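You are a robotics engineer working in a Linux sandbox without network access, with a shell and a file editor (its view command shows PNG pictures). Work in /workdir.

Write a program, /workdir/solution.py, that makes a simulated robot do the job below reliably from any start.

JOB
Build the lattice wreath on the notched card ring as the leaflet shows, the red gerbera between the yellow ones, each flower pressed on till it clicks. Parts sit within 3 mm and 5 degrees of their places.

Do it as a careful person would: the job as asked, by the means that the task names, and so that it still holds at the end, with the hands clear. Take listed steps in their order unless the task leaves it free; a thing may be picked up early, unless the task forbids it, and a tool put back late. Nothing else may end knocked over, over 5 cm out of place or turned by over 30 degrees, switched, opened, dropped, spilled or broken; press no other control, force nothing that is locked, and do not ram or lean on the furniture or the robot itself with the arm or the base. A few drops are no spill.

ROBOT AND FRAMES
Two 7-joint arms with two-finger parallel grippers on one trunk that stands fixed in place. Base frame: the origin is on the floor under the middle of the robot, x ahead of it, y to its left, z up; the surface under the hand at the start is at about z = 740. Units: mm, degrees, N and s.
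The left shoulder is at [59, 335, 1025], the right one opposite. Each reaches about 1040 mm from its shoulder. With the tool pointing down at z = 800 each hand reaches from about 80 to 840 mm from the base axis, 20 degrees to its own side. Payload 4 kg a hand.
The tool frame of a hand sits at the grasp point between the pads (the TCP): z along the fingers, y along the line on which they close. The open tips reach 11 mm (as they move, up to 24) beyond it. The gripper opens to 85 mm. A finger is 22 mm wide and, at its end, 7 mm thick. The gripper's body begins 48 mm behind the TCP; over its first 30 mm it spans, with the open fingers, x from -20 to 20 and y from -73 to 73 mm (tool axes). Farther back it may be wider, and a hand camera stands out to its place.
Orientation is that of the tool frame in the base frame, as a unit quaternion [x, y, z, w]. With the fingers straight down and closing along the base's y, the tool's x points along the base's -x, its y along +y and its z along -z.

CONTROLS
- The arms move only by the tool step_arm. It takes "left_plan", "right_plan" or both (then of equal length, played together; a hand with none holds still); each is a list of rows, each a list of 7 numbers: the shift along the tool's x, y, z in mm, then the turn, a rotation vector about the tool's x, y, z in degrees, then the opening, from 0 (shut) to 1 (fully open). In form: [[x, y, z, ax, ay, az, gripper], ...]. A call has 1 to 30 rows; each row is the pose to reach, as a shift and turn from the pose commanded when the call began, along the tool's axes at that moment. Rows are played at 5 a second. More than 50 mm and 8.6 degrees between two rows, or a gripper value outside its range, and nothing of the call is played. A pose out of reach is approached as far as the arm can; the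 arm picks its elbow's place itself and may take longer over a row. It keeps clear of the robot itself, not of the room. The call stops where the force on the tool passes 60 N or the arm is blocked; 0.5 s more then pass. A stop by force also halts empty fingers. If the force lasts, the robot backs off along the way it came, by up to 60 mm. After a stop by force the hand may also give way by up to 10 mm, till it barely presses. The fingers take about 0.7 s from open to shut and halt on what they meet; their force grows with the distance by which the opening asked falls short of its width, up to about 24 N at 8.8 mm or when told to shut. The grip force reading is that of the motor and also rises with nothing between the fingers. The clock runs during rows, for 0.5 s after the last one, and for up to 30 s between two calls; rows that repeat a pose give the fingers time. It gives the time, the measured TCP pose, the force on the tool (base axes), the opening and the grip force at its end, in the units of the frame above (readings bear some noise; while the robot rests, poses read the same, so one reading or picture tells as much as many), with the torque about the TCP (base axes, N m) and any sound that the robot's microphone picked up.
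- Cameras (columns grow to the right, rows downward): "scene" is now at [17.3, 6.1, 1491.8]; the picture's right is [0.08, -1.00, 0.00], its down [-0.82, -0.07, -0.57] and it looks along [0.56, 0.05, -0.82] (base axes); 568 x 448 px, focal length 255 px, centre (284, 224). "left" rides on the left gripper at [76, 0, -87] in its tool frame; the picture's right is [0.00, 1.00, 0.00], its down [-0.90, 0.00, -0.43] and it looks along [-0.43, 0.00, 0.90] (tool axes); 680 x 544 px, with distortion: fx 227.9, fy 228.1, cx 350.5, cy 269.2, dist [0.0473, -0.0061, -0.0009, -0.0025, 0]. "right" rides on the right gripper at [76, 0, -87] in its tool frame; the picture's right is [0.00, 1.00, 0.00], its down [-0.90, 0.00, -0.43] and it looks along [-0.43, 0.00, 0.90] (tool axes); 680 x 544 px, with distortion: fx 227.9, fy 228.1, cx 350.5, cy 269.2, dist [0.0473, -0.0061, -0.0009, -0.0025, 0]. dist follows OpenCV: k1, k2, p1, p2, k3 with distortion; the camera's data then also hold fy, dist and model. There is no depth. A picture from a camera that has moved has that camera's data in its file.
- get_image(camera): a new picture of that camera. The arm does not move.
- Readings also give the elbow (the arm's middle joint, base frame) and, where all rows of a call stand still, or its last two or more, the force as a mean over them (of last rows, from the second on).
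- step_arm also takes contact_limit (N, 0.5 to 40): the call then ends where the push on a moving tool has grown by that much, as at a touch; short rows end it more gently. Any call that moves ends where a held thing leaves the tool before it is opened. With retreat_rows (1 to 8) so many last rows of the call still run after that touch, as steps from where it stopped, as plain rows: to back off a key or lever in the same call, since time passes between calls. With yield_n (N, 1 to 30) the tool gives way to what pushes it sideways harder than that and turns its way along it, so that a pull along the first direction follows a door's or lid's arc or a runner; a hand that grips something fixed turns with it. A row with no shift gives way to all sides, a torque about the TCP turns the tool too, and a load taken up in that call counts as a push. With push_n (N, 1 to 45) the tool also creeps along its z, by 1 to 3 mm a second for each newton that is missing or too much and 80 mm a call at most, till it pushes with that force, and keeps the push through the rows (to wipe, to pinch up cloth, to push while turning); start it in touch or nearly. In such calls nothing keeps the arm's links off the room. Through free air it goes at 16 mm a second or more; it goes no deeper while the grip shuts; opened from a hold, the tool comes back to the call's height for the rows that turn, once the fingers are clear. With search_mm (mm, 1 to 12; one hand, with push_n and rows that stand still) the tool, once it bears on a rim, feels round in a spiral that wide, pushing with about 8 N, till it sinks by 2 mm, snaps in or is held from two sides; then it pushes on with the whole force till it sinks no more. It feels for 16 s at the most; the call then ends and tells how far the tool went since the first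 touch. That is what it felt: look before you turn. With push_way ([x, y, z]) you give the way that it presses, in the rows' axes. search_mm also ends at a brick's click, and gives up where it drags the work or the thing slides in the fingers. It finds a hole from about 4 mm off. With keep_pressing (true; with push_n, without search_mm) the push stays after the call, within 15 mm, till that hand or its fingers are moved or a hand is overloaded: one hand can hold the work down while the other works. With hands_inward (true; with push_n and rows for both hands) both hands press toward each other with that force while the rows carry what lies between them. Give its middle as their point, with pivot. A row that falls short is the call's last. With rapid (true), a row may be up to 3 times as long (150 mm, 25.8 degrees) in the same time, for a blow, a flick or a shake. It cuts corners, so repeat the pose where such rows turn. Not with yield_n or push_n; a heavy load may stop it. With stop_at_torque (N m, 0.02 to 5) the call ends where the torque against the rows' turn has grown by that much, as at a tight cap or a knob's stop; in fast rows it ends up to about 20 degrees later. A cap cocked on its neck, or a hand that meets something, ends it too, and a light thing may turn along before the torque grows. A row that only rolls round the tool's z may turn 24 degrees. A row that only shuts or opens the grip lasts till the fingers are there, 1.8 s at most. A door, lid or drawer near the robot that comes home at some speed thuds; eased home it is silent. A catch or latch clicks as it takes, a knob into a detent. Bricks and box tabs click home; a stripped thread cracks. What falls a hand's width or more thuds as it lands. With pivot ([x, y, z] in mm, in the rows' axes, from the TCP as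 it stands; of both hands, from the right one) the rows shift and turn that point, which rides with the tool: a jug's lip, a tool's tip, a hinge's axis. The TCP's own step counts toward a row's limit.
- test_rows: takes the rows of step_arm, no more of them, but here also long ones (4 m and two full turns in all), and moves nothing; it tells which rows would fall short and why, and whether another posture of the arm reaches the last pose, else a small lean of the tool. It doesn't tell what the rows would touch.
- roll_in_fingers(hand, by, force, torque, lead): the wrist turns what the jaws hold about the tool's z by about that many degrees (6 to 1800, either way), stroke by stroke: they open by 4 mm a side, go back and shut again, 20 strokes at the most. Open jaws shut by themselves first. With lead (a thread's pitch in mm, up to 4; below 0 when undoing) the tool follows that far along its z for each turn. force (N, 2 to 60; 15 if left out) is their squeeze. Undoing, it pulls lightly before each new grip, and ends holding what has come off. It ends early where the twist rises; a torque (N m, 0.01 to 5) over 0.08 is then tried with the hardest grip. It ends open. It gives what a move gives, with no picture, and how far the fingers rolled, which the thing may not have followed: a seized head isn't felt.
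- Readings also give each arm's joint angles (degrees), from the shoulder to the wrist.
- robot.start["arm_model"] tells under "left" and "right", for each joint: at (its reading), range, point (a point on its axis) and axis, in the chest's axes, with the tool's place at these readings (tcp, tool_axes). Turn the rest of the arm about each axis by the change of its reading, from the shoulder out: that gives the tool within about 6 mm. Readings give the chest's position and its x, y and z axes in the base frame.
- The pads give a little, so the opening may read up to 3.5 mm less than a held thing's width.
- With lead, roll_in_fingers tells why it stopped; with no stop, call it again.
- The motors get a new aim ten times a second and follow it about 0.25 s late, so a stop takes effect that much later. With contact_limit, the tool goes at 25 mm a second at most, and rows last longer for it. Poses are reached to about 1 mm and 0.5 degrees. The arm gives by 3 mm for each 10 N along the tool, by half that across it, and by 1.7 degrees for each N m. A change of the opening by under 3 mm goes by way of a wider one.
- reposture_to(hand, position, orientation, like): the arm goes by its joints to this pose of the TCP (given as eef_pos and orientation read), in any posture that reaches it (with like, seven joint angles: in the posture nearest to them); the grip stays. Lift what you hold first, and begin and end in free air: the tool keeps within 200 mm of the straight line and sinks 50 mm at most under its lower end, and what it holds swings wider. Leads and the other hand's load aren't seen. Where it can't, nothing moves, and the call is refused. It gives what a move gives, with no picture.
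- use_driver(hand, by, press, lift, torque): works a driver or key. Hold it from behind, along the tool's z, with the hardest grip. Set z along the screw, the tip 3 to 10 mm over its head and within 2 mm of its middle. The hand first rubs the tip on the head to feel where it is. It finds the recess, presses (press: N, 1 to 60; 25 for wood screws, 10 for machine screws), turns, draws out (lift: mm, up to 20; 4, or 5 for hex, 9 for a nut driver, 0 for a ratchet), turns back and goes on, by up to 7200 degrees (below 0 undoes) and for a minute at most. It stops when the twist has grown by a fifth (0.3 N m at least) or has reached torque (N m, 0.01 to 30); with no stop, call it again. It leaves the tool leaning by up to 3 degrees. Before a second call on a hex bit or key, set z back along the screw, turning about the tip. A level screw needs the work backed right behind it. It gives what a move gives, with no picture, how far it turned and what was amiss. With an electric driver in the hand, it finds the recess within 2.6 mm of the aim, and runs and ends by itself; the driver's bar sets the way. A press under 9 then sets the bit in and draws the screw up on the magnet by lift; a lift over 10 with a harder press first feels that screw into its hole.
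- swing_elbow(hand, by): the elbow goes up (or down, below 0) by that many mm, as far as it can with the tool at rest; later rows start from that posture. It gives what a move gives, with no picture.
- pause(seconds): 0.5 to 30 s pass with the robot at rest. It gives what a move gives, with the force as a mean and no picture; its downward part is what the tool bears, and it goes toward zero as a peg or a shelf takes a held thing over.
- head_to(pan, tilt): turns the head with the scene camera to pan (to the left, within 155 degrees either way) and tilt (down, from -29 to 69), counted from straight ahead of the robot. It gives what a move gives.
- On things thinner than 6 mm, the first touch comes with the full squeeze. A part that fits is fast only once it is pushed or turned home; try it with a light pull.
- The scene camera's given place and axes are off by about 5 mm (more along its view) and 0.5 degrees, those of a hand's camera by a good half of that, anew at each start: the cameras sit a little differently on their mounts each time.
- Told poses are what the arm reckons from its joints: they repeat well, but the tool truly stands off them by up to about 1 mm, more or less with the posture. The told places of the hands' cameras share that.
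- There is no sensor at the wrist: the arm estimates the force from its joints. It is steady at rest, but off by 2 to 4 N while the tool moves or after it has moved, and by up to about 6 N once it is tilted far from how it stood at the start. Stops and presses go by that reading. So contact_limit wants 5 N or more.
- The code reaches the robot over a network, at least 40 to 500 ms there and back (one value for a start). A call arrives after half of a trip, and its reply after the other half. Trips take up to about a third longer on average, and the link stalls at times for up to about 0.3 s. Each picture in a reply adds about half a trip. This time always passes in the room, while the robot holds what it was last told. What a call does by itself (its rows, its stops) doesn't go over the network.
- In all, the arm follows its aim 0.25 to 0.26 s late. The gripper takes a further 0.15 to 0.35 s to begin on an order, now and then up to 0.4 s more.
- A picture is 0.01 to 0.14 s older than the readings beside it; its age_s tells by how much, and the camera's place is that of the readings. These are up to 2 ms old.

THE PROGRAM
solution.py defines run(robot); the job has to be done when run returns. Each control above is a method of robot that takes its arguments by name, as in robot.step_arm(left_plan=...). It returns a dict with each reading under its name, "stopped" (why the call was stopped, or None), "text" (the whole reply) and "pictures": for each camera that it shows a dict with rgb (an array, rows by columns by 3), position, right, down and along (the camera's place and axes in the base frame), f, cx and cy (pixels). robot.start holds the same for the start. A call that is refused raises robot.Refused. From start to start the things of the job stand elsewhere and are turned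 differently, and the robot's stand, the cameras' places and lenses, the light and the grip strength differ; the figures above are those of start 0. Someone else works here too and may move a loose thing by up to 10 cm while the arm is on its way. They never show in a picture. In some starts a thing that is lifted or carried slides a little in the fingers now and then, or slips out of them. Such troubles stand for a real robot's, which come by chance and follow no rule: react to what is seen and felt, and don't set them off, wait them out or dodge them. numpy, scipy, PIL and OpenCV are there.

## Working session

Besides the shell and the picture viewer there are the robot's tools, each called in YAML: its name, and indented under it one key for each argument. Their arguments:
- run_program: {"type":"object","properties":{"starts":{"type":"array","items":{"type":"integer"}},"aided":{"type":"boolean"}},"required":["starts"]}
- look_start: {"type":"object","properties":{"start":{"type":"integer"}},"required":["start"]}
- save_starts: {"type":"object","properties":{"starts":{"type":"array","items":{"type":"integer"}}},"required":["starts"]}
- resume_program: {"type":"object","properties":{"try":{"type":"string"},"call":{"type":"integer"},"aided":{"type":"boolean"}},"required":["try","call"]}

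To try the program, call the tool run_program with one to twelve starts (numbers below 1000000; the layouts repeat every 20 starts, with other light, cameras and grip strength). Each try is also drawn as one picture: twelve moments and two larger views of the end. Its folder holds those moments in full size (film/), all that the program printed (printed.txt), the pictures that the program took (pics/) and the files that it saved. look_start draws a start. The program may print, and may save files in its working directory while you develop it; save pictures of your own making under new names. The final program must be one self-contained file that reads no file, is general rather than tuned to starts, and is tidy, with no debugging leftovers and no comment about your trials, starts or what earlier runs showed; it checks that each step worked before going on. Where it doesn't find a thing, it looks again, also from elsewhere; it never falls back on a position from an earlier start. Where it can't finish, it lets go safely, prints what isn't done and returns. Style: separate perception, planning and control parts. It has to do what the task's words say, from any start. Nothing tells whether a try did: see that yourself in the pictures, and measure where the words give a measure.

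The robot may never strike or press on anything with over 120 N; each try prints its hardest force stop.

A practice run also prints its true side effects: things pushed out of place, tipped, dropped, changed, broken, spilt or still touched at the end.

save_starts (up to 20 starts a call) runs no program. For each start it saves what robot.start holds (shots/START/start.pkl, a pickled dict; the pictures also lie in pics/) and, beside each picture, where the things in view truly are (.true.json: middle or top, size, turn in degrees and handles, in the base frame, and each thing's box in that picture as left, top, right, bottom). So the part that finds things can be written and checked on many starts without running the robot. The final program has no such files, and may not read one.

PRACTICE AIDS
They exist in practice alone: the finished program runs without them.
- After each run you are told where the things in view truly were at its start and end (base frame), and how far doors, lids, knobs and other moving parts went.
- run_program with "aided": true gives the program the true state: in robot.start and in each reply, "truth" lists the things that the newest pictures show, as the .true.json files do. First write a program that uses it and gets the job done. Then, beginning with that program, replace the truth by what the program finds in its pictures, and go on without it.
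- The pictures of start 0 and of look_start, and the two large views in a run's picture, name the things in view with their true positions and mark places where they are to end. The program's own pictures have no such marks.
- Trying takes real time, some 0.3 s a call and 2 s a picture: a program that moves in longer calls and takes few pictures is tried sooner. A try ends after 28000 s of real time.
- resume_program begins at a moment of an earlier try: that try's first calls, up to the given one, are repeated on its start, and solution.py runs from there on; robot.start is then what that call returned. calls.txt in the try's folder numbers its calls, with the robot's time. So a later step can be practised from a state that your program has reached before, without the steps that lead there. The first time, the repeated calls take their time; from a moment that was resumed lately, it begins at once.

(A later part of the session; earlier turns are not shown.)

```bash
cd /workdir && wc -l src/*.py && cat build.sh pr.sh
```

```text
  205 src/a_model.py
  197 src/b_view.py
  234 src/c_ring.py
  391 src/d_parts.py
   57 src/dev.py
  231 src/e_plan.py
   34 src/explib.py
  189 src/f_control.py
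  432 src/g_job.py
 1970 total
#!/bin/bash
cd /workdir; cat src/[a-z]_*.py > tmp/sol.py; cp tmp/sol.py solution.py
if [ "$1" = dev ]; then cat src/dev.py >> solution.py; fi
#!/bin/bash
# short form of a run's log
grep -v "ODD {'stopped" /workdir/runs/$1/printed.txt | sed -e "s/the force on the tool changed by as much as was asked; the commanded pose now lies on the row's line, as far along as the tool got/FORCE/" -e 's/  */ /g' -e 's/step_arm //' | cut -c1-230
```

```bash
cd /workdir && cat src/a_model.py src/b_view.py src/e_plan.py
```

```text
"""Builds the lattice wreath: two layers of sticks, the plait, four ferns, five flowers.

The file has five parts: the model of the kit and the robot, perception, planning,
control, and the job that ties them together. Units are mm, degrees and newtons.
"""
from dataclasses import dataclass
from functools import cached_property

import cv2
import numpy as np
from scipy import ndimage
from scipy.optimize import least_squares
from scipy.spatial.transform import Rotation

# ======================================================================================
# Model: the kit, the robot and a little geometry
# ======================================================================================

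TABLE = 740.0                       # each arm's heights are shifted so that this holds

RING_OUTER, RING_INNER, RING_HEIGHT = 144.0, 116.0, 20.0
NOTCH_PITCH, NOTCH_WIDTH, NOTCH_PLAY = 38.0, 8.3, 1.5
STICK_LENGTH = {"short": 226.0, "long": 264.0}
STICK_RADIUS = 3.5
LAYER_HEIGHT = (8.5, 15.5)          # of the sticks' axes, in the deep and shallow notches

PEG_CIRCLE, PEG_HEIGHT = 130.0, 53.0
PEG_ANGLES = (-8.5, -45.0, -81.5, 116.5, 153.5)
PLAIT_WIDTH, PLAIT_HEIGHT, EYELET_HEIGHT = 33.0, 14.0, 15.0
COLLAR_RADIUS, HOLE_RADIUS, COLLAR_HEIGHT = 8.0, 3.4, 9.0
LEAF_STATIONS = (8, 15, 25, 35, 45, 55, 65, 75, 85, 95, 101)    # from the collar's middle
LEAF_HALF_WIDTHS = (1.5, 7, 13, 16, 17, 16.5, 14, 10, 6, 2, 0)
LEAF_HEIGHT = 3.0
FLOWER_RADIUS = {"yellow": 27.5, "red": 27.5, "white": 22.0}
PETAL_HEIGHT, FLOWER_SEAT = 18.5, 43.0

# What the leaflet shows, by peg: the fern's turn from the outward direction, the flower.
FERN_TURNS = {0: 100.3, 2: -100.3, 3: -100.3, 4: 100.3}
FLOWER_COLOURS = {0: "yellow", 1: "red", 2: "yellow", 3: "white", 4: "white"}

SIDE = {"left": 1.0, "right": -1.0}
SHOULDER = np.array([59.0, 335.0, 1025.0])
ARM_FOLDED, ARM_SPAN = 285.0, 722.0 # how near to the shoulder, and how far, the wrist gets
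WRIST_TO_TCP, FULL_OPENING = 310.0, 85.0
TOOL_DOWN = np.diag([-1.0, 1.0, -1.0])
CAMERA_PLACE = np.array([76.2, 0.0, -86.8])
CAMERA_AXES = np.array([[0, 1, 0], [-0.90278, 0, -0.4301], [-0.4301, 0, 0.90278]]).T
UP = np.array([0.0, 0.0, 1.0])


def unit(vector):
    return vector / (np.linalg.norm(vector, axis=-1, keepdims=True) + 1e-12)


def heading(angle):
    """The level unit vector(s) at this angle from the x axis."""
    angle = np.radians(angle)
    return np.stack([np.cos(angle), np.sin(angle), np.zeros_like(angle)], axis=-1)


def angle_of(vector):
    return float(np.degrees(np.arctan2(vector[1], vector[0])))


def wrap(angle, period=360.0):
    return (angle + period / 2) % period - period / 2


def turn(vector):
    return Rotation.from_rotvec(np.array(vector, float), degrees=True).as_matrix()


def turn_vector(matrix):
    return Rotation.from_matrix(matrix).as_rotvec(degrees=True)


def at_height(point, height):
    """The point above or below this one that lies so high over the table."""
    return np.array([point[0], point[1], TABLE + height])


def level_distance(a, b):
    return np.linalg.norm((np.asarray(a) - b)[..., :2], axis=-1)


def segment_distance(points, a, b):
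    """Distance of points from the segment a-b, seen from above."""
    span, offset = (b - a)[:2], (points - a)[..., :2]
    share = np.clip(offset @ span / (span @ span + 1e-9), 0, 1)
    return np.linalg.norm(offset - share[..., None] * span, axis=-1)


def tip_reach(opening):
    """How far the finger tips stand beyond the TCP at this opening."""
    return np.sqrt(57.15 ** 2 - (opening / 2 - 5.5) ** 2) - 32.9


@dataclass
class Frame:
    """A rigid placement: its origin and its axes, as columns."""
    origin: np.ndarray
    axes: np.ndarray

    @staticmethod
    def level(origin, yaw):
        return Frame(np.array(origin, float), turn(UP * yaw))

    def __call__(self, points):
        return np.asarray(points, float) @ self.axes.T + self.origin

    def __matmul__(self, other):
        return Frame(self(other.origin), self.axes @ other.axes)

    def inverse(self):
        return Frame(-self.origin @ self.axes, self.axes.T)

    def moved(self, shift, rotation=(0, 0, 0)):
        """Shifted, and turned about its own origin, along the outer axes."""
        return Frame(self.origin + shift, turn(rotation) @ self.axes)

    @property
    def yaw(self):
        return angle_of(self.axes[:, 0])

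    @property
    def tilt(self):
        return float(np.degrees(np.arccos(np.clip(self.axes[2, 2], -1, 1))))


@dataclass(eq=False)
class Part:
    """A piece of the kit and where it is.

    A stick's frame is at its middle, x along it. A fern's is under its collar, x towards
    the leaf's tip. A flower's is under its hub, and the plait's under its middle.
    """
    kind: str                       # short, long, stick (either), fern, plait, or a colour
    frame: Frame
    length: float = 0.0             # of a stick, as far as it was seen

    @property
    def place(self):
        return self.frame.origin

    @property
    def family(self):
        return family_of(self.kind)

    @property
    def ends(self):
        if self.kind == "fern":
            return self.frame([[0, 0, 0], [LEAF_STATIONS[-1], 0, 0]])
        return self.frame([[-self.length / 2, 0, 0], [self.length / 2, 0, 0]])

    def is_at(self, other):
        """Whether the two are sightings of the same thing."""
        if self.family != other.family:
            return False
        if self.family != "stick":
            return level_distance(self.place, other.place) < 25
        apart = min(segment_distance(self.place, *other.ends),
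                    segment_distance(other.place, *self.ends))
        return apart < 12 and abs(wrap(self.frame.yaw - other.frame.yaw, 180)) < 8


def family_of(kind):
    return "stick" if kind in STICK_LENGTH else "flower" if kind in FLOWER_RADIUS else kind


@dataclass(frozen=True)
class Slot:
    """A pair of notches. Layer 0 runs along the ring's y, layer 1 along its x."""
    layer: int
    index: int

    @property
    def kind(self):
        return "short" if abs(self.index) == 2 else "long"

    @property
    def frame(self):
        yaw = 90.0 * (1 - self.layer)
        across = heading(yaw + 90) * NOTCH_PITCH * self.index
        return Frame.level(across + UP * LAYER_HEIGHT[self.layer], yaw)

    @property
    def free_span(self):
        """Half of the length over which the stick is clear of the ring."""
        return float(np.sqrt(RING_INNER ** 2 - (NOTCH_PITCH * self.index) ** 2))


SLOTS = [Slot(layer, index) for layer in (0, 1) for index in (0, -1, 1, -2, 2)]
PEGS = heading(np.array(PEG_ANGLES)) * PEG_CIRCLE


def stick_between(a, b, whole):
    along = unit(b - a)
    across = unit(np.cross(UP, along))
    length = float(np.linalg.norm(b - a))
    kind = next((name for name, full in STICK_LENGTH.items() if whole and abs(full - length) < 13),
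                "stick")
    axes = np.column_stack([along, across, np.cross(along, across)])
    return Part(kind, Frame((a + b) / 2, axes), length)


# ======================================================================================
# Perception: pictures
# ======================================================================================

def blur(image, sigma):
    return cv2.GaussianBlur(np.asarray(image, np.float32), (0, 0), sigma)


def ramp(values, low, high):
    return np.clip((values - low) / (high - low), 0, 1).astype(np.float32)


def correlate(image, kernel):
    return cv2.filter2D(np.asarray(image, np.float32), -1, kernel.astype(np.float32),
                        borderType=cv2.BORDER_CONSTANT)


def band(inner, outer, scale, extent=None):
    """A kernel that averages over the distances from inner to outer."""
    half = int(np.ceil((extent or outer) * scale)) + 1
    radius = np.hypot(*np.mgrid[-half:half + 1, -half:half + 1])
    kernel = np.clip(outer * scale - radius + 0.5, 0, 1)
    if inner > 0:
        kernel = kernel * np.clip(radius - inner * scale + 0.5, 0, 1)
    return kernel / kernel.sum()


def row_peaks(scores):
    """For each row: where it is highest, to a fraction of a step, and how high."""
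    index = scores[:, 1:-1].argmax(axis=1) + 1
    before, top, after = (scores[np.arange(len(scores)), index + k] for k in (-1, 0, 1))
    fraction = np.clip((before - after) / (2 * (before - 2 * top + after) - 1e-9), -1, 1)
    return index + fraction, np.where(top >= np.maximum(before, after), top, 0.0)


class Grid:
    """Evenly spaced points on a frame's x-y plane: rows along x, columns along y."""

    def __init__(self, frame, half_x, half_y, scale):
        self.frame, self.scale = frame, scale
        self.x, self.y = (np.arange(-int(half * scale), int(half * scale) + 1) / scale
                          for half in (half_x, half_y))
        self.points = (frame.origin + self.x[:, None, None] * frame.axes[:, 0]
                       + self.y[None, :, None] * frame.axes[:, 1])

    def peak(self, score):
        """The point with the highest score, and that score."""
        inner = score[1:-1, 1:-1]
        i, j = np.unravel_index(inner.argmax(), inner.shape)
        (di, dj), _ = row_peaks(np.array([score[i:i + 3, j + 1], score[i + 1, j:j + 3]]))
        point = self.frame([self.x[i] + di / self.scale, self.y[j] + dj / self.scale, 0])
        return point, float(inner[i, j])

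    def peaks(self, score, least, apart):
        """The cells with the locally highest scores, best first."""
        size = 2 * int(apart * self.scale) + 1
        tops = (score >= ndimage.maximum_filter(score, size)) & (score > least)
        return sorted(map(tuple, np.argwhere(tops)), key=lambda cell: -score[cell])


class View:
    """A picture with its camera. Colours are taken relative to the table's green."""

    def __init__(self, picture, mount=np.zeros(6), height_error=0.0, opening=None):
        self.rgb = np.asarray(picture["rgb"])
        self.focal = np.array([picture["f"], picture.get("fy", picture["f"])], float)
        self.middle = np.array([picture["cx"], picture["cy"]], float) - 0.5
        self.distortion = np.array(picture.get("dist", np.zeros(5)), float)
        self.opening = opening
        axes = np.column_stack([picture["right"], picture["down"], picture["along"]])
        self.told = Frame(picture["position"] - UP * height_error, turn(turn_vector(axes)))
        self.tool = self.told @ Frame(CAMERA_PLACE, CAMERA_AXES).inverse()
        self.camera = self.mounted(mount)

    def mounted(self, mount):
        """The camera's frame if it is so far off its nominal seat."""
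        return self.told @ Frame(mount[:3], turn(mount[3:]))

    def project(self, points, camera=None):
        camera = camera or self.camera
        local = (points - camera.origin) @ camera.axes
        depth = np.maximum(local[..., 2], 1e-3)
        x, y = np.clip(local[..., 0] / depth, -2, 2), np.clip(local[..., 1] / depth, -2, 2)
        k1, k2, p1, p2, k3 = self.distortion
        r2 = x * x + y * y
        gain = 1 + r2 * (k1 + r2 * (k2 + r2 * k3))
        bent = [x * gain + 2 * p1 * x * y + p2 * (r2 + 2 * x * x),
                y * gain + 2 * p2 * x * y + p1 * (r2 + 2 * y * y)]
        return np.stack(bent, axis=-1) * self.focal + self.middle

    @staticmethod
    def read(image, pixels):
        return cv2.remap(image, pixels.astype(np.float32), None, cv2.INTER_LINEAR)

    def sample(self, points, *images):
        """The images' values at a two-dimensional array of points in space."""
        pixels = self.project(points)
        values = [self.read(image, pixels) for image in images]
        return values if len(values) > 1 else values[0]

    def footprint(self, height, scale):
        """A level grid over what the picture shows well enough."""
        drop = self.camera.origin[2] - TABLE
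        ahead = self.camera.origin + self.camera.axes[:, 2] * drop
        half = min(1.5 * drop, 750.0)
        return Grid(Frame.level(at_height(ahead, height), 0), half, half, scale)

    @cached_property
    def clear(self):
        """One where the picture shows the room, zero on the gripper and the border."""
        mask = np.zeros(self.rgb.shape[:2], np.float32)
        mask[2:-2, 2:-2] = 1
        if self.opening is None:
            return mask
        half, tip = self.opening / 2, tip_reach(self.opening)
        boxes = [(12.5, half - 0.5, half + 9, tip - 40, tip + 1),
                 (11, half + 5, half + 17, tip - 45, tip - 3),
                 (17, half - 0.5, half + 30, tip - 52, tip - 36),
                 (22, half * 0.6 - 1, half + 38, tip - 75, tip - 46),
                 (25, 0, 110, -90, -46)]
        for side in (-1, 1):
            for x, y0, y1, z0, z1 in boxes:
                corners = [[a, side * b, c] for a in (-x, x) for b in (y0, y1) for c in (z0, z1)]
                pixels = self.project(self.tool(corners)).round().astype(np.int32)
                cv2.fillConvexPoly(mask, cv2.convexHull(pixels), 0)
        return mask

    @cached_property
    def smooth(self):
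        return blur(self.rgb, 0.6)

    @cached_property
    def table_colour(self):
        some = self.smooth[::3, ::3][self.clear[::3, ::3] > 0]
        red, green, blue = np.log(some + 8).T
        table = ((green > red + 0.015) & (green > blue + 0.05) & (green < blue + 0.36)
                 & (green > 4.2) & (green < 5.55))
        return np.median(some[table] if table.sum() > 50 else some, axis=0)

    @cached_property
    def relative(self):
        """The logarithm of each colour channel over that of the table."""
        return np.log((self.smooth + 8) / (self.table_colour + 8))

    @cached_property
    def warm(self):
        """Red over green: high on card, wood, brass and petals."""
        return (self.relative[..., 0] - self.relative[..., 1]) * self.clear

    @cached_property
    def rich(self):
        """Green over blue: high on what is yellow or leaf green, below zero on white."""
        return (self.relative[..., 1] - self.relative[..., 2]) * self.clear

    @cached_property
    def bright(self):
        return self.smooth[..., 0] * 0.7 + self.smooth[..., 1] * 0.3

    @cached_property
    def straw(self):
        """About zero on the table and one on a stick, on its lit side as on its shaded one."""
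        weights = np.array([2, 0, -1], np.float32)
        table = self.table_colour @ weights
        return (self.smooth @ weights - table) / np.clip(350 - table, 90, 1.6 * table) * self.clear

    @cached_property
    def leafy(self):
        """Near one on the ferns."""
        red, green = self.smooth[..., 0], self.smooth[..., 1]
        return (ramp(self.rich - 1.2 * self.warm, 0.06, 0.18) * ramp(green - red, 4, 12)
                * ramp(self.warm - 0.2 * np.minimum(self.rich, 0.3), 0.07, 0.02))

    @cached_property
    def bare(self):
        """Near one on the bare table."""
        return ramp(np.hypot(1.3 * self.warm, self.rich), 0.17, 0.11) * self.clear


def triangulate(views, points):
    """The point nearest to the sight lines through these points, and their miss."""
    across = [np.eye(3) - np.outer(ray, ray)
              for ray in (unit(p - view.camera.origin) for view, p in zip(views, points))]
    point = np.linalg.solve(sum(across), sum(m @ p for m, p in zip(across, points)))
    return point, max(np.linalg.norm(m @ (point - p)) for m, p in zip(across, points))


def resting_point(view, point, height):
    """A triangulated point, put at this height if it is about there: it then lies flat."""
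    return seen_at(view, point, height) if point[2] < TABLE + height + 4 else point


def seen_at(view, point, height):
    """Where the sight line through a point is so high over the table."""
    eye = view.camera.origin
    return eye + (point - eye) * (TABLE + height - eye[2]) / (point[2] - eye[2])


# ======================================================================================
# Planning: tool poses for looking, gripping and placing
# ======================================================================================

STICK_OPENING, FERN_OPENING, PLAIT_OPENING = 20.0, 32.0, 50.0
TRAVEL_HEIGHT = 108.0               # of the TCP: what it holds then clears the flowers
OUT_OF_REACH = 1000.0
SURVEY_HEIGHT = 250.0
SURVEY_PLACES = [(470, -250), (640, -330), (560, 30), (470, 330), (470, -520), (620, 300),
                 (400, 0), (470, 560)]


def tool_pose(place, yaw, lean=np.zeros(3)):
    """The tool pointing down; at yaw zero its camera is on the robot's side."""
    return Frame(np.array(place, float), turn(lean) @ turn(UP * yaw) @ TOOL_DOWN)


def yaw_and_lean(pose):
    axis = np.cross(-UP, pose.axes[:, 2])
    lean = unit(axis) * np.degrees(np.arctan2(np.linalg.norm(axis), -pose.axes[2, 2]))
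    return angle_of(-(turn(-lean) @ pose.axes)[:, 0]), lean


def shoulder(hand):
    return SHOULDER * [1, SIDE[hand], 1]


def stretch(hand, pose):
    """How far the wrist would be from the shoulder."""
    return float(np.linalg.norm(pose([0, 0, -WRIST_TO_TCP]) - shoulder(hand)))


def twist(hand, pose):
    """The last joint's share of the yaw, from one end of its range; 180 is the middle."""
    outward = angle_of(pose.origin - shoulder(hand))
    return SIDE[hand] * (yaw_and_lean(pose)[0] - outward) % 360


def unwound_yaw(hand, pose):
    """The pose's yaw, counted so that turning between two never crosses the joint's stop."""
    return angle_of(pose.origin - shoulder(hand)) + SIDE[hand] * twist(hand, pose)


def strain(hand, pose):
    """A cost: near zero for an easy pose, OUT_OF_REACH and more for an impossible one."""
    reach, off_middle = stretch(hand, pose), abs(twist(hand, pose) - 180)
    return (OUT_OF_REACH * (not ARM_FOLDED < reach < ARM_SPAN or off_middle > 165)
            + 0.3 * max(0, reach - 640, 320 - reach) + 1.5 * max(0, off_middle - 130)
            + 3 * np.linalg.norm(yaw_and_lean(pose)[1]))


def within_reach(hand, pose, pivot, axis=None):
    """The pose, leant about the pivot by as little as brings it within the arm's reach."""
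    if axis is None:
        axis = unit(np.cross(UP, pose.origin - shoulder(hand)))
    handle = Frame(pivot, np.eye(3))
    for angle in sorted(np.arange(-30.0, 31), key=abs):
        leant = handle.moved(0, axis * angle) @ handle.inverse() @ pose
        if stretch(hand, leant.moved(UP * 30)) < ARM_SPAN - 4:
            return leant
    return pose


def look_pose(hand, eye, height, yaw):
    """The tool at this height with its camera over the point eye, or as near as it gets."""
    pose = tool_pose(at_height(eye + heading(yaw) * CAMERA_PLACE[0], height), yaw)
    while stretch(hand, pose) < ARM_FOLDED + 5:
        pose = pose.moved([5, 0, 0])
    return within_reach(hand, pose, pose.origin)


def survey_pose(hand, place):
    yaw = 90.0 * SIDE[hand]
    return look_pose(hand, at_height(place, 0) - heading(yaw) * 40, SURVEY_HEIGHT, yaw)


def rest_pose(hand):
    return tool_pose(at_height([380, 500 * SIDE[hand]], SURVEY_HEIGHT), 90.0 * SIDE[hand])


def nearer_hand(place):
    return "left" if place[1] > 0 else "right"


def calibration_poses(hand, middle):
    """Views of the ring from all round, near and far."""
    outward = angle_of(middle - shoulder(hand))
    poses = []
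    for turned, height, ahead in ((45, 150, 30), (110, 85, -25), (170, 170, 35),
                                  (230, 85, -25), (295, 130, 20)):
        yaw = outward + SIDE[hand] * turned
        poses.append(tool_pose(at_height(middle + heading(yaw) * ahead, height), yaw))
    return poses


def inspection_poses(hand, part, yaw):
    """Two poses from which to measure a part: to its side, and over it."""
    height = 185.0 if part.family == "stick" else 85.0
    eye = part.place - heading(yaw) * 36
    sides = [look_pose(hand, eye + heading(yaw + way) * (40 + height / 2), height, yaw)
             for way in (-90, 90)]
    return (min(sides, key=lambda pose: strain(hand, pose) + 0.2 * pose.origin[0]),
            look_pose(hand, eye, height, yaw))


@dataclass
class Grasp:
    pose: Frame
    opening: float                  # on the way in
    width: float                    # once the fingers hold the part
    cost: float


def finger_clutter(view, pose, width, opening):
    """The share of the place where the open fingers will come down that isn't bare table."""
    across = np.arange(width / 2 + 3, opening / 2 + 11)
    points = [[[x, y, tip_reach(width) - 4] for x in range(-14, 15, 2)] for y in (*across, *-across)]
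    bare, clear = view.sample(pose(points), view.bare, view.clear)
    return float((clear - bare).mean())


def grasp_at(hand, tips, yaw, width, opening, view=None, may_roll=True):
    """The grasp that has the finger tips at this point once they hold the part."""
    upright = tool_pose(tips + UP * tip_reach(width), yaw)
    poses = [within_reach(hand, upright, tips, upright.axes[:, 1])]
    if may_roll:
        poses.append(within_reach(hand, upright, tips))
    costs = [strain(hand, pose) + 300 * abs(pose.axes[2, 1]) for pose in poses]
    pose = poses[int(np.argmin(costs))]
    dip = 6 * abs(pose.axes[2, 0]) + (width / 2 + 7) * abs(pose.axes[2, 1])
    pose = pose.moved(UP * max(0, TABLE + 0.3 + dip - tips[2]))
    clutter = finger_clutter(view, pose, width, opening) if view else 0
    return Grasp(pose, opening, width, min(costs) + 200 * clutter)


def plan_grasp(hand, part, view=None, yaw_now=None):
    """The easiest grasp of a stick, fern or flower; the view shows what is in the way."""
    if part.family == "stick":
        # Off the middle, so that one end shows under the hand's camera, and best so that
        # the fingers will come down between the sticks of the first layer.
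        options = [(part.frame([way * offset, 0, 0]) - UP * 5,
                    angle_of(-way * part.frame.axes[:, 0]), cost)
                   for way in (1, -1) for offset, cost in ((20, 0), (32, 25), (44, 30), (56, 20))]
        width, opening = 2 * STICK_RADIUS, STICK_OPENING
    elif part.kind == "fern":
        # By the collar, if at all possible with the leaf under the hand's camera.
        options = [(part.frame(UP * 4.5) - UP * 3, part.frame.yaw + way, cost)
                   for way, cost in ((180, 0), (0, 300))]
        width, opening = 2 * COLLAR_RADIUS, FERN_OPENING
    else:
        options = [(part.place + UP * 8, yaw, 0) for yaw in np.arange(0, 360, 15.0)]
        width = 2 * FLOWER_RADIUS[part.kind]
        opening = width + 16
    grasps = []
    for tips, yaw, cost in options:
        grasp = grasp_at(hand, tips, yaw, width, opening, view)
        grasp.cost += cost + 0.02 * abs(twist(hand, grasp.pose) - 100)
        if yaw_now is not None:
            grasp.cost += 0.05 * abs(wrap(yaw - yaw_now))
        grasps.append(grasp)
    return min(grasps, key=lambda grasp: grasp.cost)


def plan_plait_grasp(hand, plait, ring, view):
    """A grasp across the plait's rim, on the side of the ring that faces this arm."""
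    grasps = []
    for angle in np.arange(0, 360, 7.5):
        if np.abs(wrap(angle - np.array(PEG_ANGLES))).min() < 12:
            continue
        tips = plait(heading(angle) * PEG_CIRCLE + UP * 2.5)
        for way in (-90, 90):
            grasp = grasp_at(hand, tips, plait.yaw + angle + way, PLAIT_WIDTH, PLAIT_OPENING,
                             view, may_roll=False)
            grasp.cost += (strain(hand, ring @ plait.inverse() @ grasp.pose)
                           + 0.3 * abs(wrap(ring.yaw + angle - 135 * SIDE[hand]))
                           + 0.02 * abs(twist(hand, grasp.pose) - 100))
            grasps.append(grasp)
    return min(grasps, key=lambda grasp: grasp.cost)


def observer_pose(hand, ring, holder):
    """Where the free hand watches the eyelets that are far from the holding hand."""
    pegs = ring(PEGS)
    far = pegs[level_distance(pegs, holder.origin) > 150].mean(axis=0) - ring.origin
    return look_pose(hand, ring.origin + unit(far) * 75, 135, angle_of(far))


def held_frame(tool, part):
    """A part's frame in the tool, once the pads have centred it and squared it up."""
    held = tool.inverse() @ part.frame
    if part.kind == "plait":
        return held
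    if part.family == "stick":
        along = held.axes[:, 0] * np.sign(held.axes[0, 0])
        pitch, spin = np.degrees(np.arctan2(-along[2], along[0])), 0.0
    else:
        pitch = np.degrees(np.arctan2(-held.axes[0, 2], -held.axes[2, 2]))
        spin = -held.yaw if part.kind == "fern" else 0.0
    return Frame(held.origin * [1, 0, 1], turn([0, pitch, 0]) @ turn([180, 0, 0]) @ turn(UP * spin))


def easiest_spin(hand, place, held, spins, tool_now):
    """Of the turns that leave a part in the same place, the one the arm likes best."""
    def cost(spin):
        pose = place @ Frame.level([0, 0, 0], spin) @ held.inverse()
        return strain(hand, pose) + 0.05 * abs(twist(hand, pose) - twist(hand, tool_now))
    return Frame.level([0, 0, 0], min(spins, key=cost))


def fern_seat(peg):
    return Frame.level(PEGS[peg] + UP * (RING_HEIGHT + PLAIT_HEIGHT),
                       PEG_ANGLES[peg] + FERN_TURNS[peg])


def flower_seat(peg):
    """Turned so that the hand's camera is over the lattice."""
    return Frame.level(PEGS[peg] + UP * FLOWER_SEAT, PEG_ANGLES[peg] + 180)


def free_place(view, hands, near, ring, room=72.0):
    """A bare spot on the table that these hands reach with ease, or None."""
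    grid = view.footprint(0, 0.25)
    bare = ndimage.median_filter(view.sample(grid.points, view.bare), 2) > 0.5
    good = ndimage.distance_transform_edt(np.pad(bare, 1))[1:-1, 1:-1] > room * grid.scale
    good &= level_distance(grid.points, ring.origin) > RING_OUTER
    for hand in hands:
        good &= np.abs(level_distance(grid.points, shoulder(hand)) - 480) < 170
    spots = grid.points[good]
    return spots[level_distance(spots, near).argmin()] if len(spots) else None
```

```bash
cd /workdir && cat src/f_control.py src/dev.py
```

```text
# ======================================================================================
# Control: one arm with its gripper and camera
# ======================================================================================

class Setback(Exception):
    """A step didn't work; it is worth another look and another try."""


class Dropped(Setback):
    def __init__(self, place):
        super().__init__("it slipped out of the fingers")
        self.place = place


class Unfinished(Exception):
    """The job can't go on."""


class Arm:
    READING_NOISE = np.diag([0.45] * 3 + [0.25] * 3) ** 2
    TOUCH_FORCE = 7.0

    def __init__(self, robot, hand):
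        self.robot, self.hand, self.reply = robot, hand, robot.start
        self.mount, self.height_error = np.zeros(6), 0.0
        self.opening = FULL_OPENING
        self.held = None            # the part in the fingers, its frame in the tool's axes
        self.grasp = None
        self.heard = ""
        self._restart_aim()

    @property
    def measured(self):
        place = np.array(self.reply[f"{self.hand}_eef_pos"]) - UP * self.height_error
        return Frame(place, Rotation.from_quat(self.reply[f"{self.hand}_orientation"]).as_matrix())

    @property
    def width(self):
        return float(np.clip(self.reply[f"{self.hand}_gripper_width"], 0, FULL_OPENING))

    @property
    def yaw(self):
        return yaw_and_lean(self.aim)[0]

    @property
    def clicked(self):
        return "snap" in self.heard or "click" in self.heard

    def _restart_aim(self):
        self.aim, self._doubt = self.measured, self.READING_NOISE.copy()

    def _advance_aim(self, pose, settled):
        """Rows count from the commanded pose, which isn't told: a filter keeps track of it."""
        carry = np.eye(6)
        carry[:3, 3:] = np.cross(np.eye(3), np.radians(pose.origin - self.aim.origin)).T
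        self._doubt = carry @ self._doubt @ carry.T + 0.01 * self.READING_NOISE
        self.aim = pose
        if not settled:
            return
        error = np.r_[self.measured.origin - pose.origin,
                      turn_vector(self.measured.axes @ pose.axes.T)]
        if np.abs(error).max() < 2.5:
            gain = self._doubt @ np.linalg.inv(self._doubt + self.READING_NOISE)
            self.aim = pose.moved(*np.split(gain @ error, 2))
            self._doubt = self._doubt - gain @ self._doubt
        else:
            self._restart_aim()

    def _play(self, poses, free=True, **options):
        """Plays poses as rows. Gives why the arm stopped early, or None."""
        while poses:
            turns = [np.linalg.norm(turn_vector(self.aim.axes.T @ p.axes)) for p in poses[:30]]
            count = next((k for k, angle in enumerate(turns) if angle > 165), len(turns))
            batch, poses = poses[:count], poses[count:]
            steps = [self.aim.inverse() @ pose for pose in batch]
            rows = [[*map(float, step.origin), *map(float, turn_vector(step.axes)),
                     self.opening / FULL_OPENING] for step in steps]
            self.reply = self.robot.step_arm(**{f"{self.hand}_plan": rows}, **options)
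            self.heard += str(self.reply.get("heard") or "")
            if self.reply["stopped"] or "out of reach" in self.reply["text"]:
                self._restart_aim()
                return self.reply["stopped"] or "out of reach"
            self._advance_aim(batch[-1], free and not poses)
        return None

    def _path(self, waypoints, step):
        poses, start = [], self.aim
        for end in waypoints:
            a, b = (np.r_[p.origin, unwound_yaw(self.hand, p), yaw_and_lean(p)[1]]
                    for p in (start, end))
            if abs(b[3] - a[3]) > 350:
                b[3] = a[3] + wrap(b[3] - a[3])
            count = max(1, np.linalg.norm(b[:3] - a[:3]) / step, np.linalg.norm(b[3:] - a[3:]) / 7.6)
            poses += [tool_pose(v[:3], v[3], v[4:])
                      for v in np.linspace(a, b, int(np.ceil(count)) + 1)[1:]]
            start = end
        return poses

    def move(self, *waypoints, step=45.0):
        """Straight moves through free air."""
        poses = self._path(waypoints, step)
        stopped = self._play(poses + poses[-1:])
        if stopped == "out of reach":
            self.raise_elbow()
            poses = self._path(waypoints[-2:], step)
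            stopped = self._play(poses + poses[-1:])
        self.check_hold()
        if stopped:
            raise Setback(stopped)

    def raise_elbow(self):
        """With the elbow at its highest, the wrist has its whole range."""
        self.reply = self.robot.swing_elbow(hand=self.hand, by=150)
        self._doubt = self._doubt + self.READING_NOISE
        self._advance_aim(self.aim, True)

    def raised(self, pose, height):
        lifted = pose.moved(UP * max(0, TABLE + height - pose.origin[2]))
        return within_reach(self.hand, lifted, lifted.origin)

    def travel(self, pose, opening=None, height=TRAVEL_HEIGHT):
        """Up, across and down to a pose; an empty hand takes this opening on the way."""
        if opening is not None:
            self.opening = opening
        over = [self.raised(p, height) for p in (self.aim, pose) if p.origin[2] < TABLE + height - 3]
        self.move(*over, pose, step=35.0 if self.held else 45.0)
        last_joint = self.reply[f"{self.hand}_joint angles"][6]
        if not self.held and abs(wrap(twist(self.hand, pose) + last_joint - 180)) > 25:
            self.raise_elbow()

    def feel(self, pose, force=TOUCH_FORCE):
        """Goes slowly to a pose, or till it meets something. Gives how far short it ended."""
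        self._play(self._path([pose], 4.5), free=False, contact_limit=force)
        self.check_hold()
        return float(self.measured.origin[2] - pose.origin[2])

    def set_fingers(self, opening):
        self.opening = opening
        self._play([self.aim], free=False)

    def look(self):
        picture = self.robot.get_image(camera=self.hand)["pictures"][self.hand]
        return View(picture, self.mount, self.height_error, self.width)

    def touch_table(self, place):
        """Feels for the table with shut fingers, and counts heights from there."""
        contact = tool_pose(at_height(place, tip_reach(0)), self.yaw)
        self.travel(contact.moved(UP * 25), opening=0.0)
        self.feel(contact.moved(-UP * 25))
        if not self.reply["stopped"]:
            raise Setback("the table isn't where it should be")
        error = self.measured.origin[2] - contact.origin[2]
        self.height_error += error
        self.aim = self.aim.moved(-UP * error)

    def grip(self, part, grasp):
        """Comes down on a part, grips it and checks that it is between the fingers."""
        self.opening = grasp.opening
        self.move(self.raised(grasp.pose, grasp.pose.origin[2] - TABLE + 55),
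                  grasp.pose.moved(UP * 22), step=35.0)
        if self.feel(grasp.pose) > 3.5:
            raise Setback("something is under the fingers")
        self.set_fingers(0.0)
        if abs(self.width - grasp.width) > 3.5:
            gripped = self.width
            self.set_fingers(grasp.opening)
            raise Setback(f"the fingers closed to {gripped:.0f} mm, not {grasp.width:.0f}")
        self.held, self.grasp = Part(part.kind, held_frame(self.measured, part)), grasp

    def pick(self, part, grasp):
        self.grip(part, grasp)
        self.move(self.aim.moved(UP * 25), step=12.0)

    def carrying_to(self, frame):
        """The tool's pose that has the held part at this frame."""
        return frame @ self.held.frame.inverse()

    def check_hold(self):
        if self.held and self.width < 0.5 * self.grasp.width:
            self.held = None
            raise Dropped(self.aim.origin)

    def release(self):
        """Opens the fingers and takes them straight up."""
        self.held = None
        self.set_fingers(self.grasp.opening)
        self.move(self.aim.moved(UP * 35), step=18.0)




# ---------------- development only ----------------
import pickle as _pk, traceback as _tb, sys as _sys
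np.set_printoptions(suppress=True, precision=2, linewidth=200)
_run = run
_LOG = []
class _Spy:
    def __init__(s, r): s.r = r; s.start = r.start; s.Refused = r.Refused; s.n = 0; s.truth = r.start.get('truth'); s.t = 0
    def __getattr__(s, k):
        def f(**kw):
            r = getattr(s.r, k)(**kw); s.n += 1; s.truth = r.get('truth'); s.t = r.get('clock', s.t)
            if r.get('stopped') or r.get('heard'): print(f'  #{s.n}', k, r.get('stopped'), r.get('heard'), [(r.get(h + '_eef_pos'), r.get(h + '_gripper_width')) for h in SIDE if h + '_plan' in kw])
            if k == 'swing_elbow': print(f'  #{s.n} swing', kw, r[kw['hand'] + '_joint angles'], round(twist(kw['hand'], _J.arms[kw['hand']].aim)))
            odd = {a: b for a, b in r.items() if a not in s.start and 'stopped' not in a and 'allow' not in a and 'mean' not in a and a not in ('taken', 'heard')}
            if odd: print(f'  #{s.n} ODD', odd)
            return r
        return f
def _true(kind, p):
    T = [t for t in (_S.truth or []) if kind in t['name']]
    if not T: return ''
    t = min(T, key=lambda t: np.linalg.norm(np.array(t['centre']) - p))
    return f"true-est {np.array(t['centre']) - p} yaw {t['yaw']} tilt {t['tilt']}"
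def _mid(k, f): return f({'stick': [0, 0, 0], 'fern': [46.5, 0, 4.5], 'plait': [0, 0, 7], 'short': [0, 0, 0], 'long': [0, 0, 0]}.get(k, [0, 0, 11]))
def _hook(c, name, after=None, before=None):
    o = getattr(c, name)
    def f(*a, **k):
        if before: before(*a)
        r = o(*a, **k)
        if after: after(r, *a)
        return r
    setattr(c, name, f)
def _look(v, arm):
    st = [f.name for f in _tb.extract_stack() if f.name not in ('f', '_look', 'run', 'build', 'attempt')][-3:]
    fr = lambda f: (f.origin, f.axes)
    _LOG.append(dict(n=_S.n, hand=arm.hand, told=v.told.origin + UP * arm.height_error, aim=fr(arm.aim), meas=fr(arm.measured), mount=arm.mount, he=arm.height_error, w=arm.width, where=st, truth=_S.truth,
                     ring=_J.ring and fr(_J.ring), filled=len(_J.filled), held=arm.held and (arm.held.kind, fr(arm.held.frame)), guess=getattr(_J, '_g', None)))
def _insp0(j, arm, g, *a): j._g = (g.kind, (g.frame.origin, g.frame.axes), g.length)
def _insp(r, j, arm, g, *a):
    p = r[0]; print(f'  #{_S.n} seen {arm.hand} {p.kind} {p.place} yaw {p.frame.yaw:.1f} tilt {p.frame.tilt:.1f} L {p.length:.1f}', _true(p.kind, _mid(p.kind, p.frame)))
def _held(tag, arm):
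    if arm.held:
        f = arm.measured @ arm.held.frame; k = arm.held.kind
        print(f'  #{_S.n} {tag} {k} in hand {arm.held.frame.origin} w {arm.width} off aim {arm.measured.origin - arm.aim.origin} yaw {f.yaw:.1f} tilt {f.tilt:.1f} tw {twist(arm.hand, arm.aim):.0f} q7 {arm.reply[arm.hand + "_joint angles"][6]}', _true(k, _mid(k, f)))
def _init(r, j, robot):
    global _J; _J = j
_hook(Arm, 'look', _look); _hook(Job, 'inspect', _insp, _insp0); _hook(Job, '__init__', _init)
_hook(Arm, 'pick', lambda r, arm, *a: _held('picked', arm)); _hook(Arm, 'release', before=lambda arm, *a: _held('release', arm))
_hook(Job, 'set_up', lambda r, j, h: print(f'  #{_S.n} mount', h, j.arms[h].mount, 'he %.2f' % j.arms[h].height_error))
_hook(Job, 'attempt', lambda r, j, what, *a: print(f'#{_S.n} t={_S.t} done {what}; ring {j.ring.origin[:2]} {j.ring.yaw:.2f}', _true('ring', j.ring(UP * 26))))
def run(robot):
    global _S
    _S = _Spy(robot)
    try: _run(_S)
    except Exception: print(_tb.format_exc())
    _pk.dump(_LOG, open('log.pkl', 'wb'))
    print(' ' * 3000)
```

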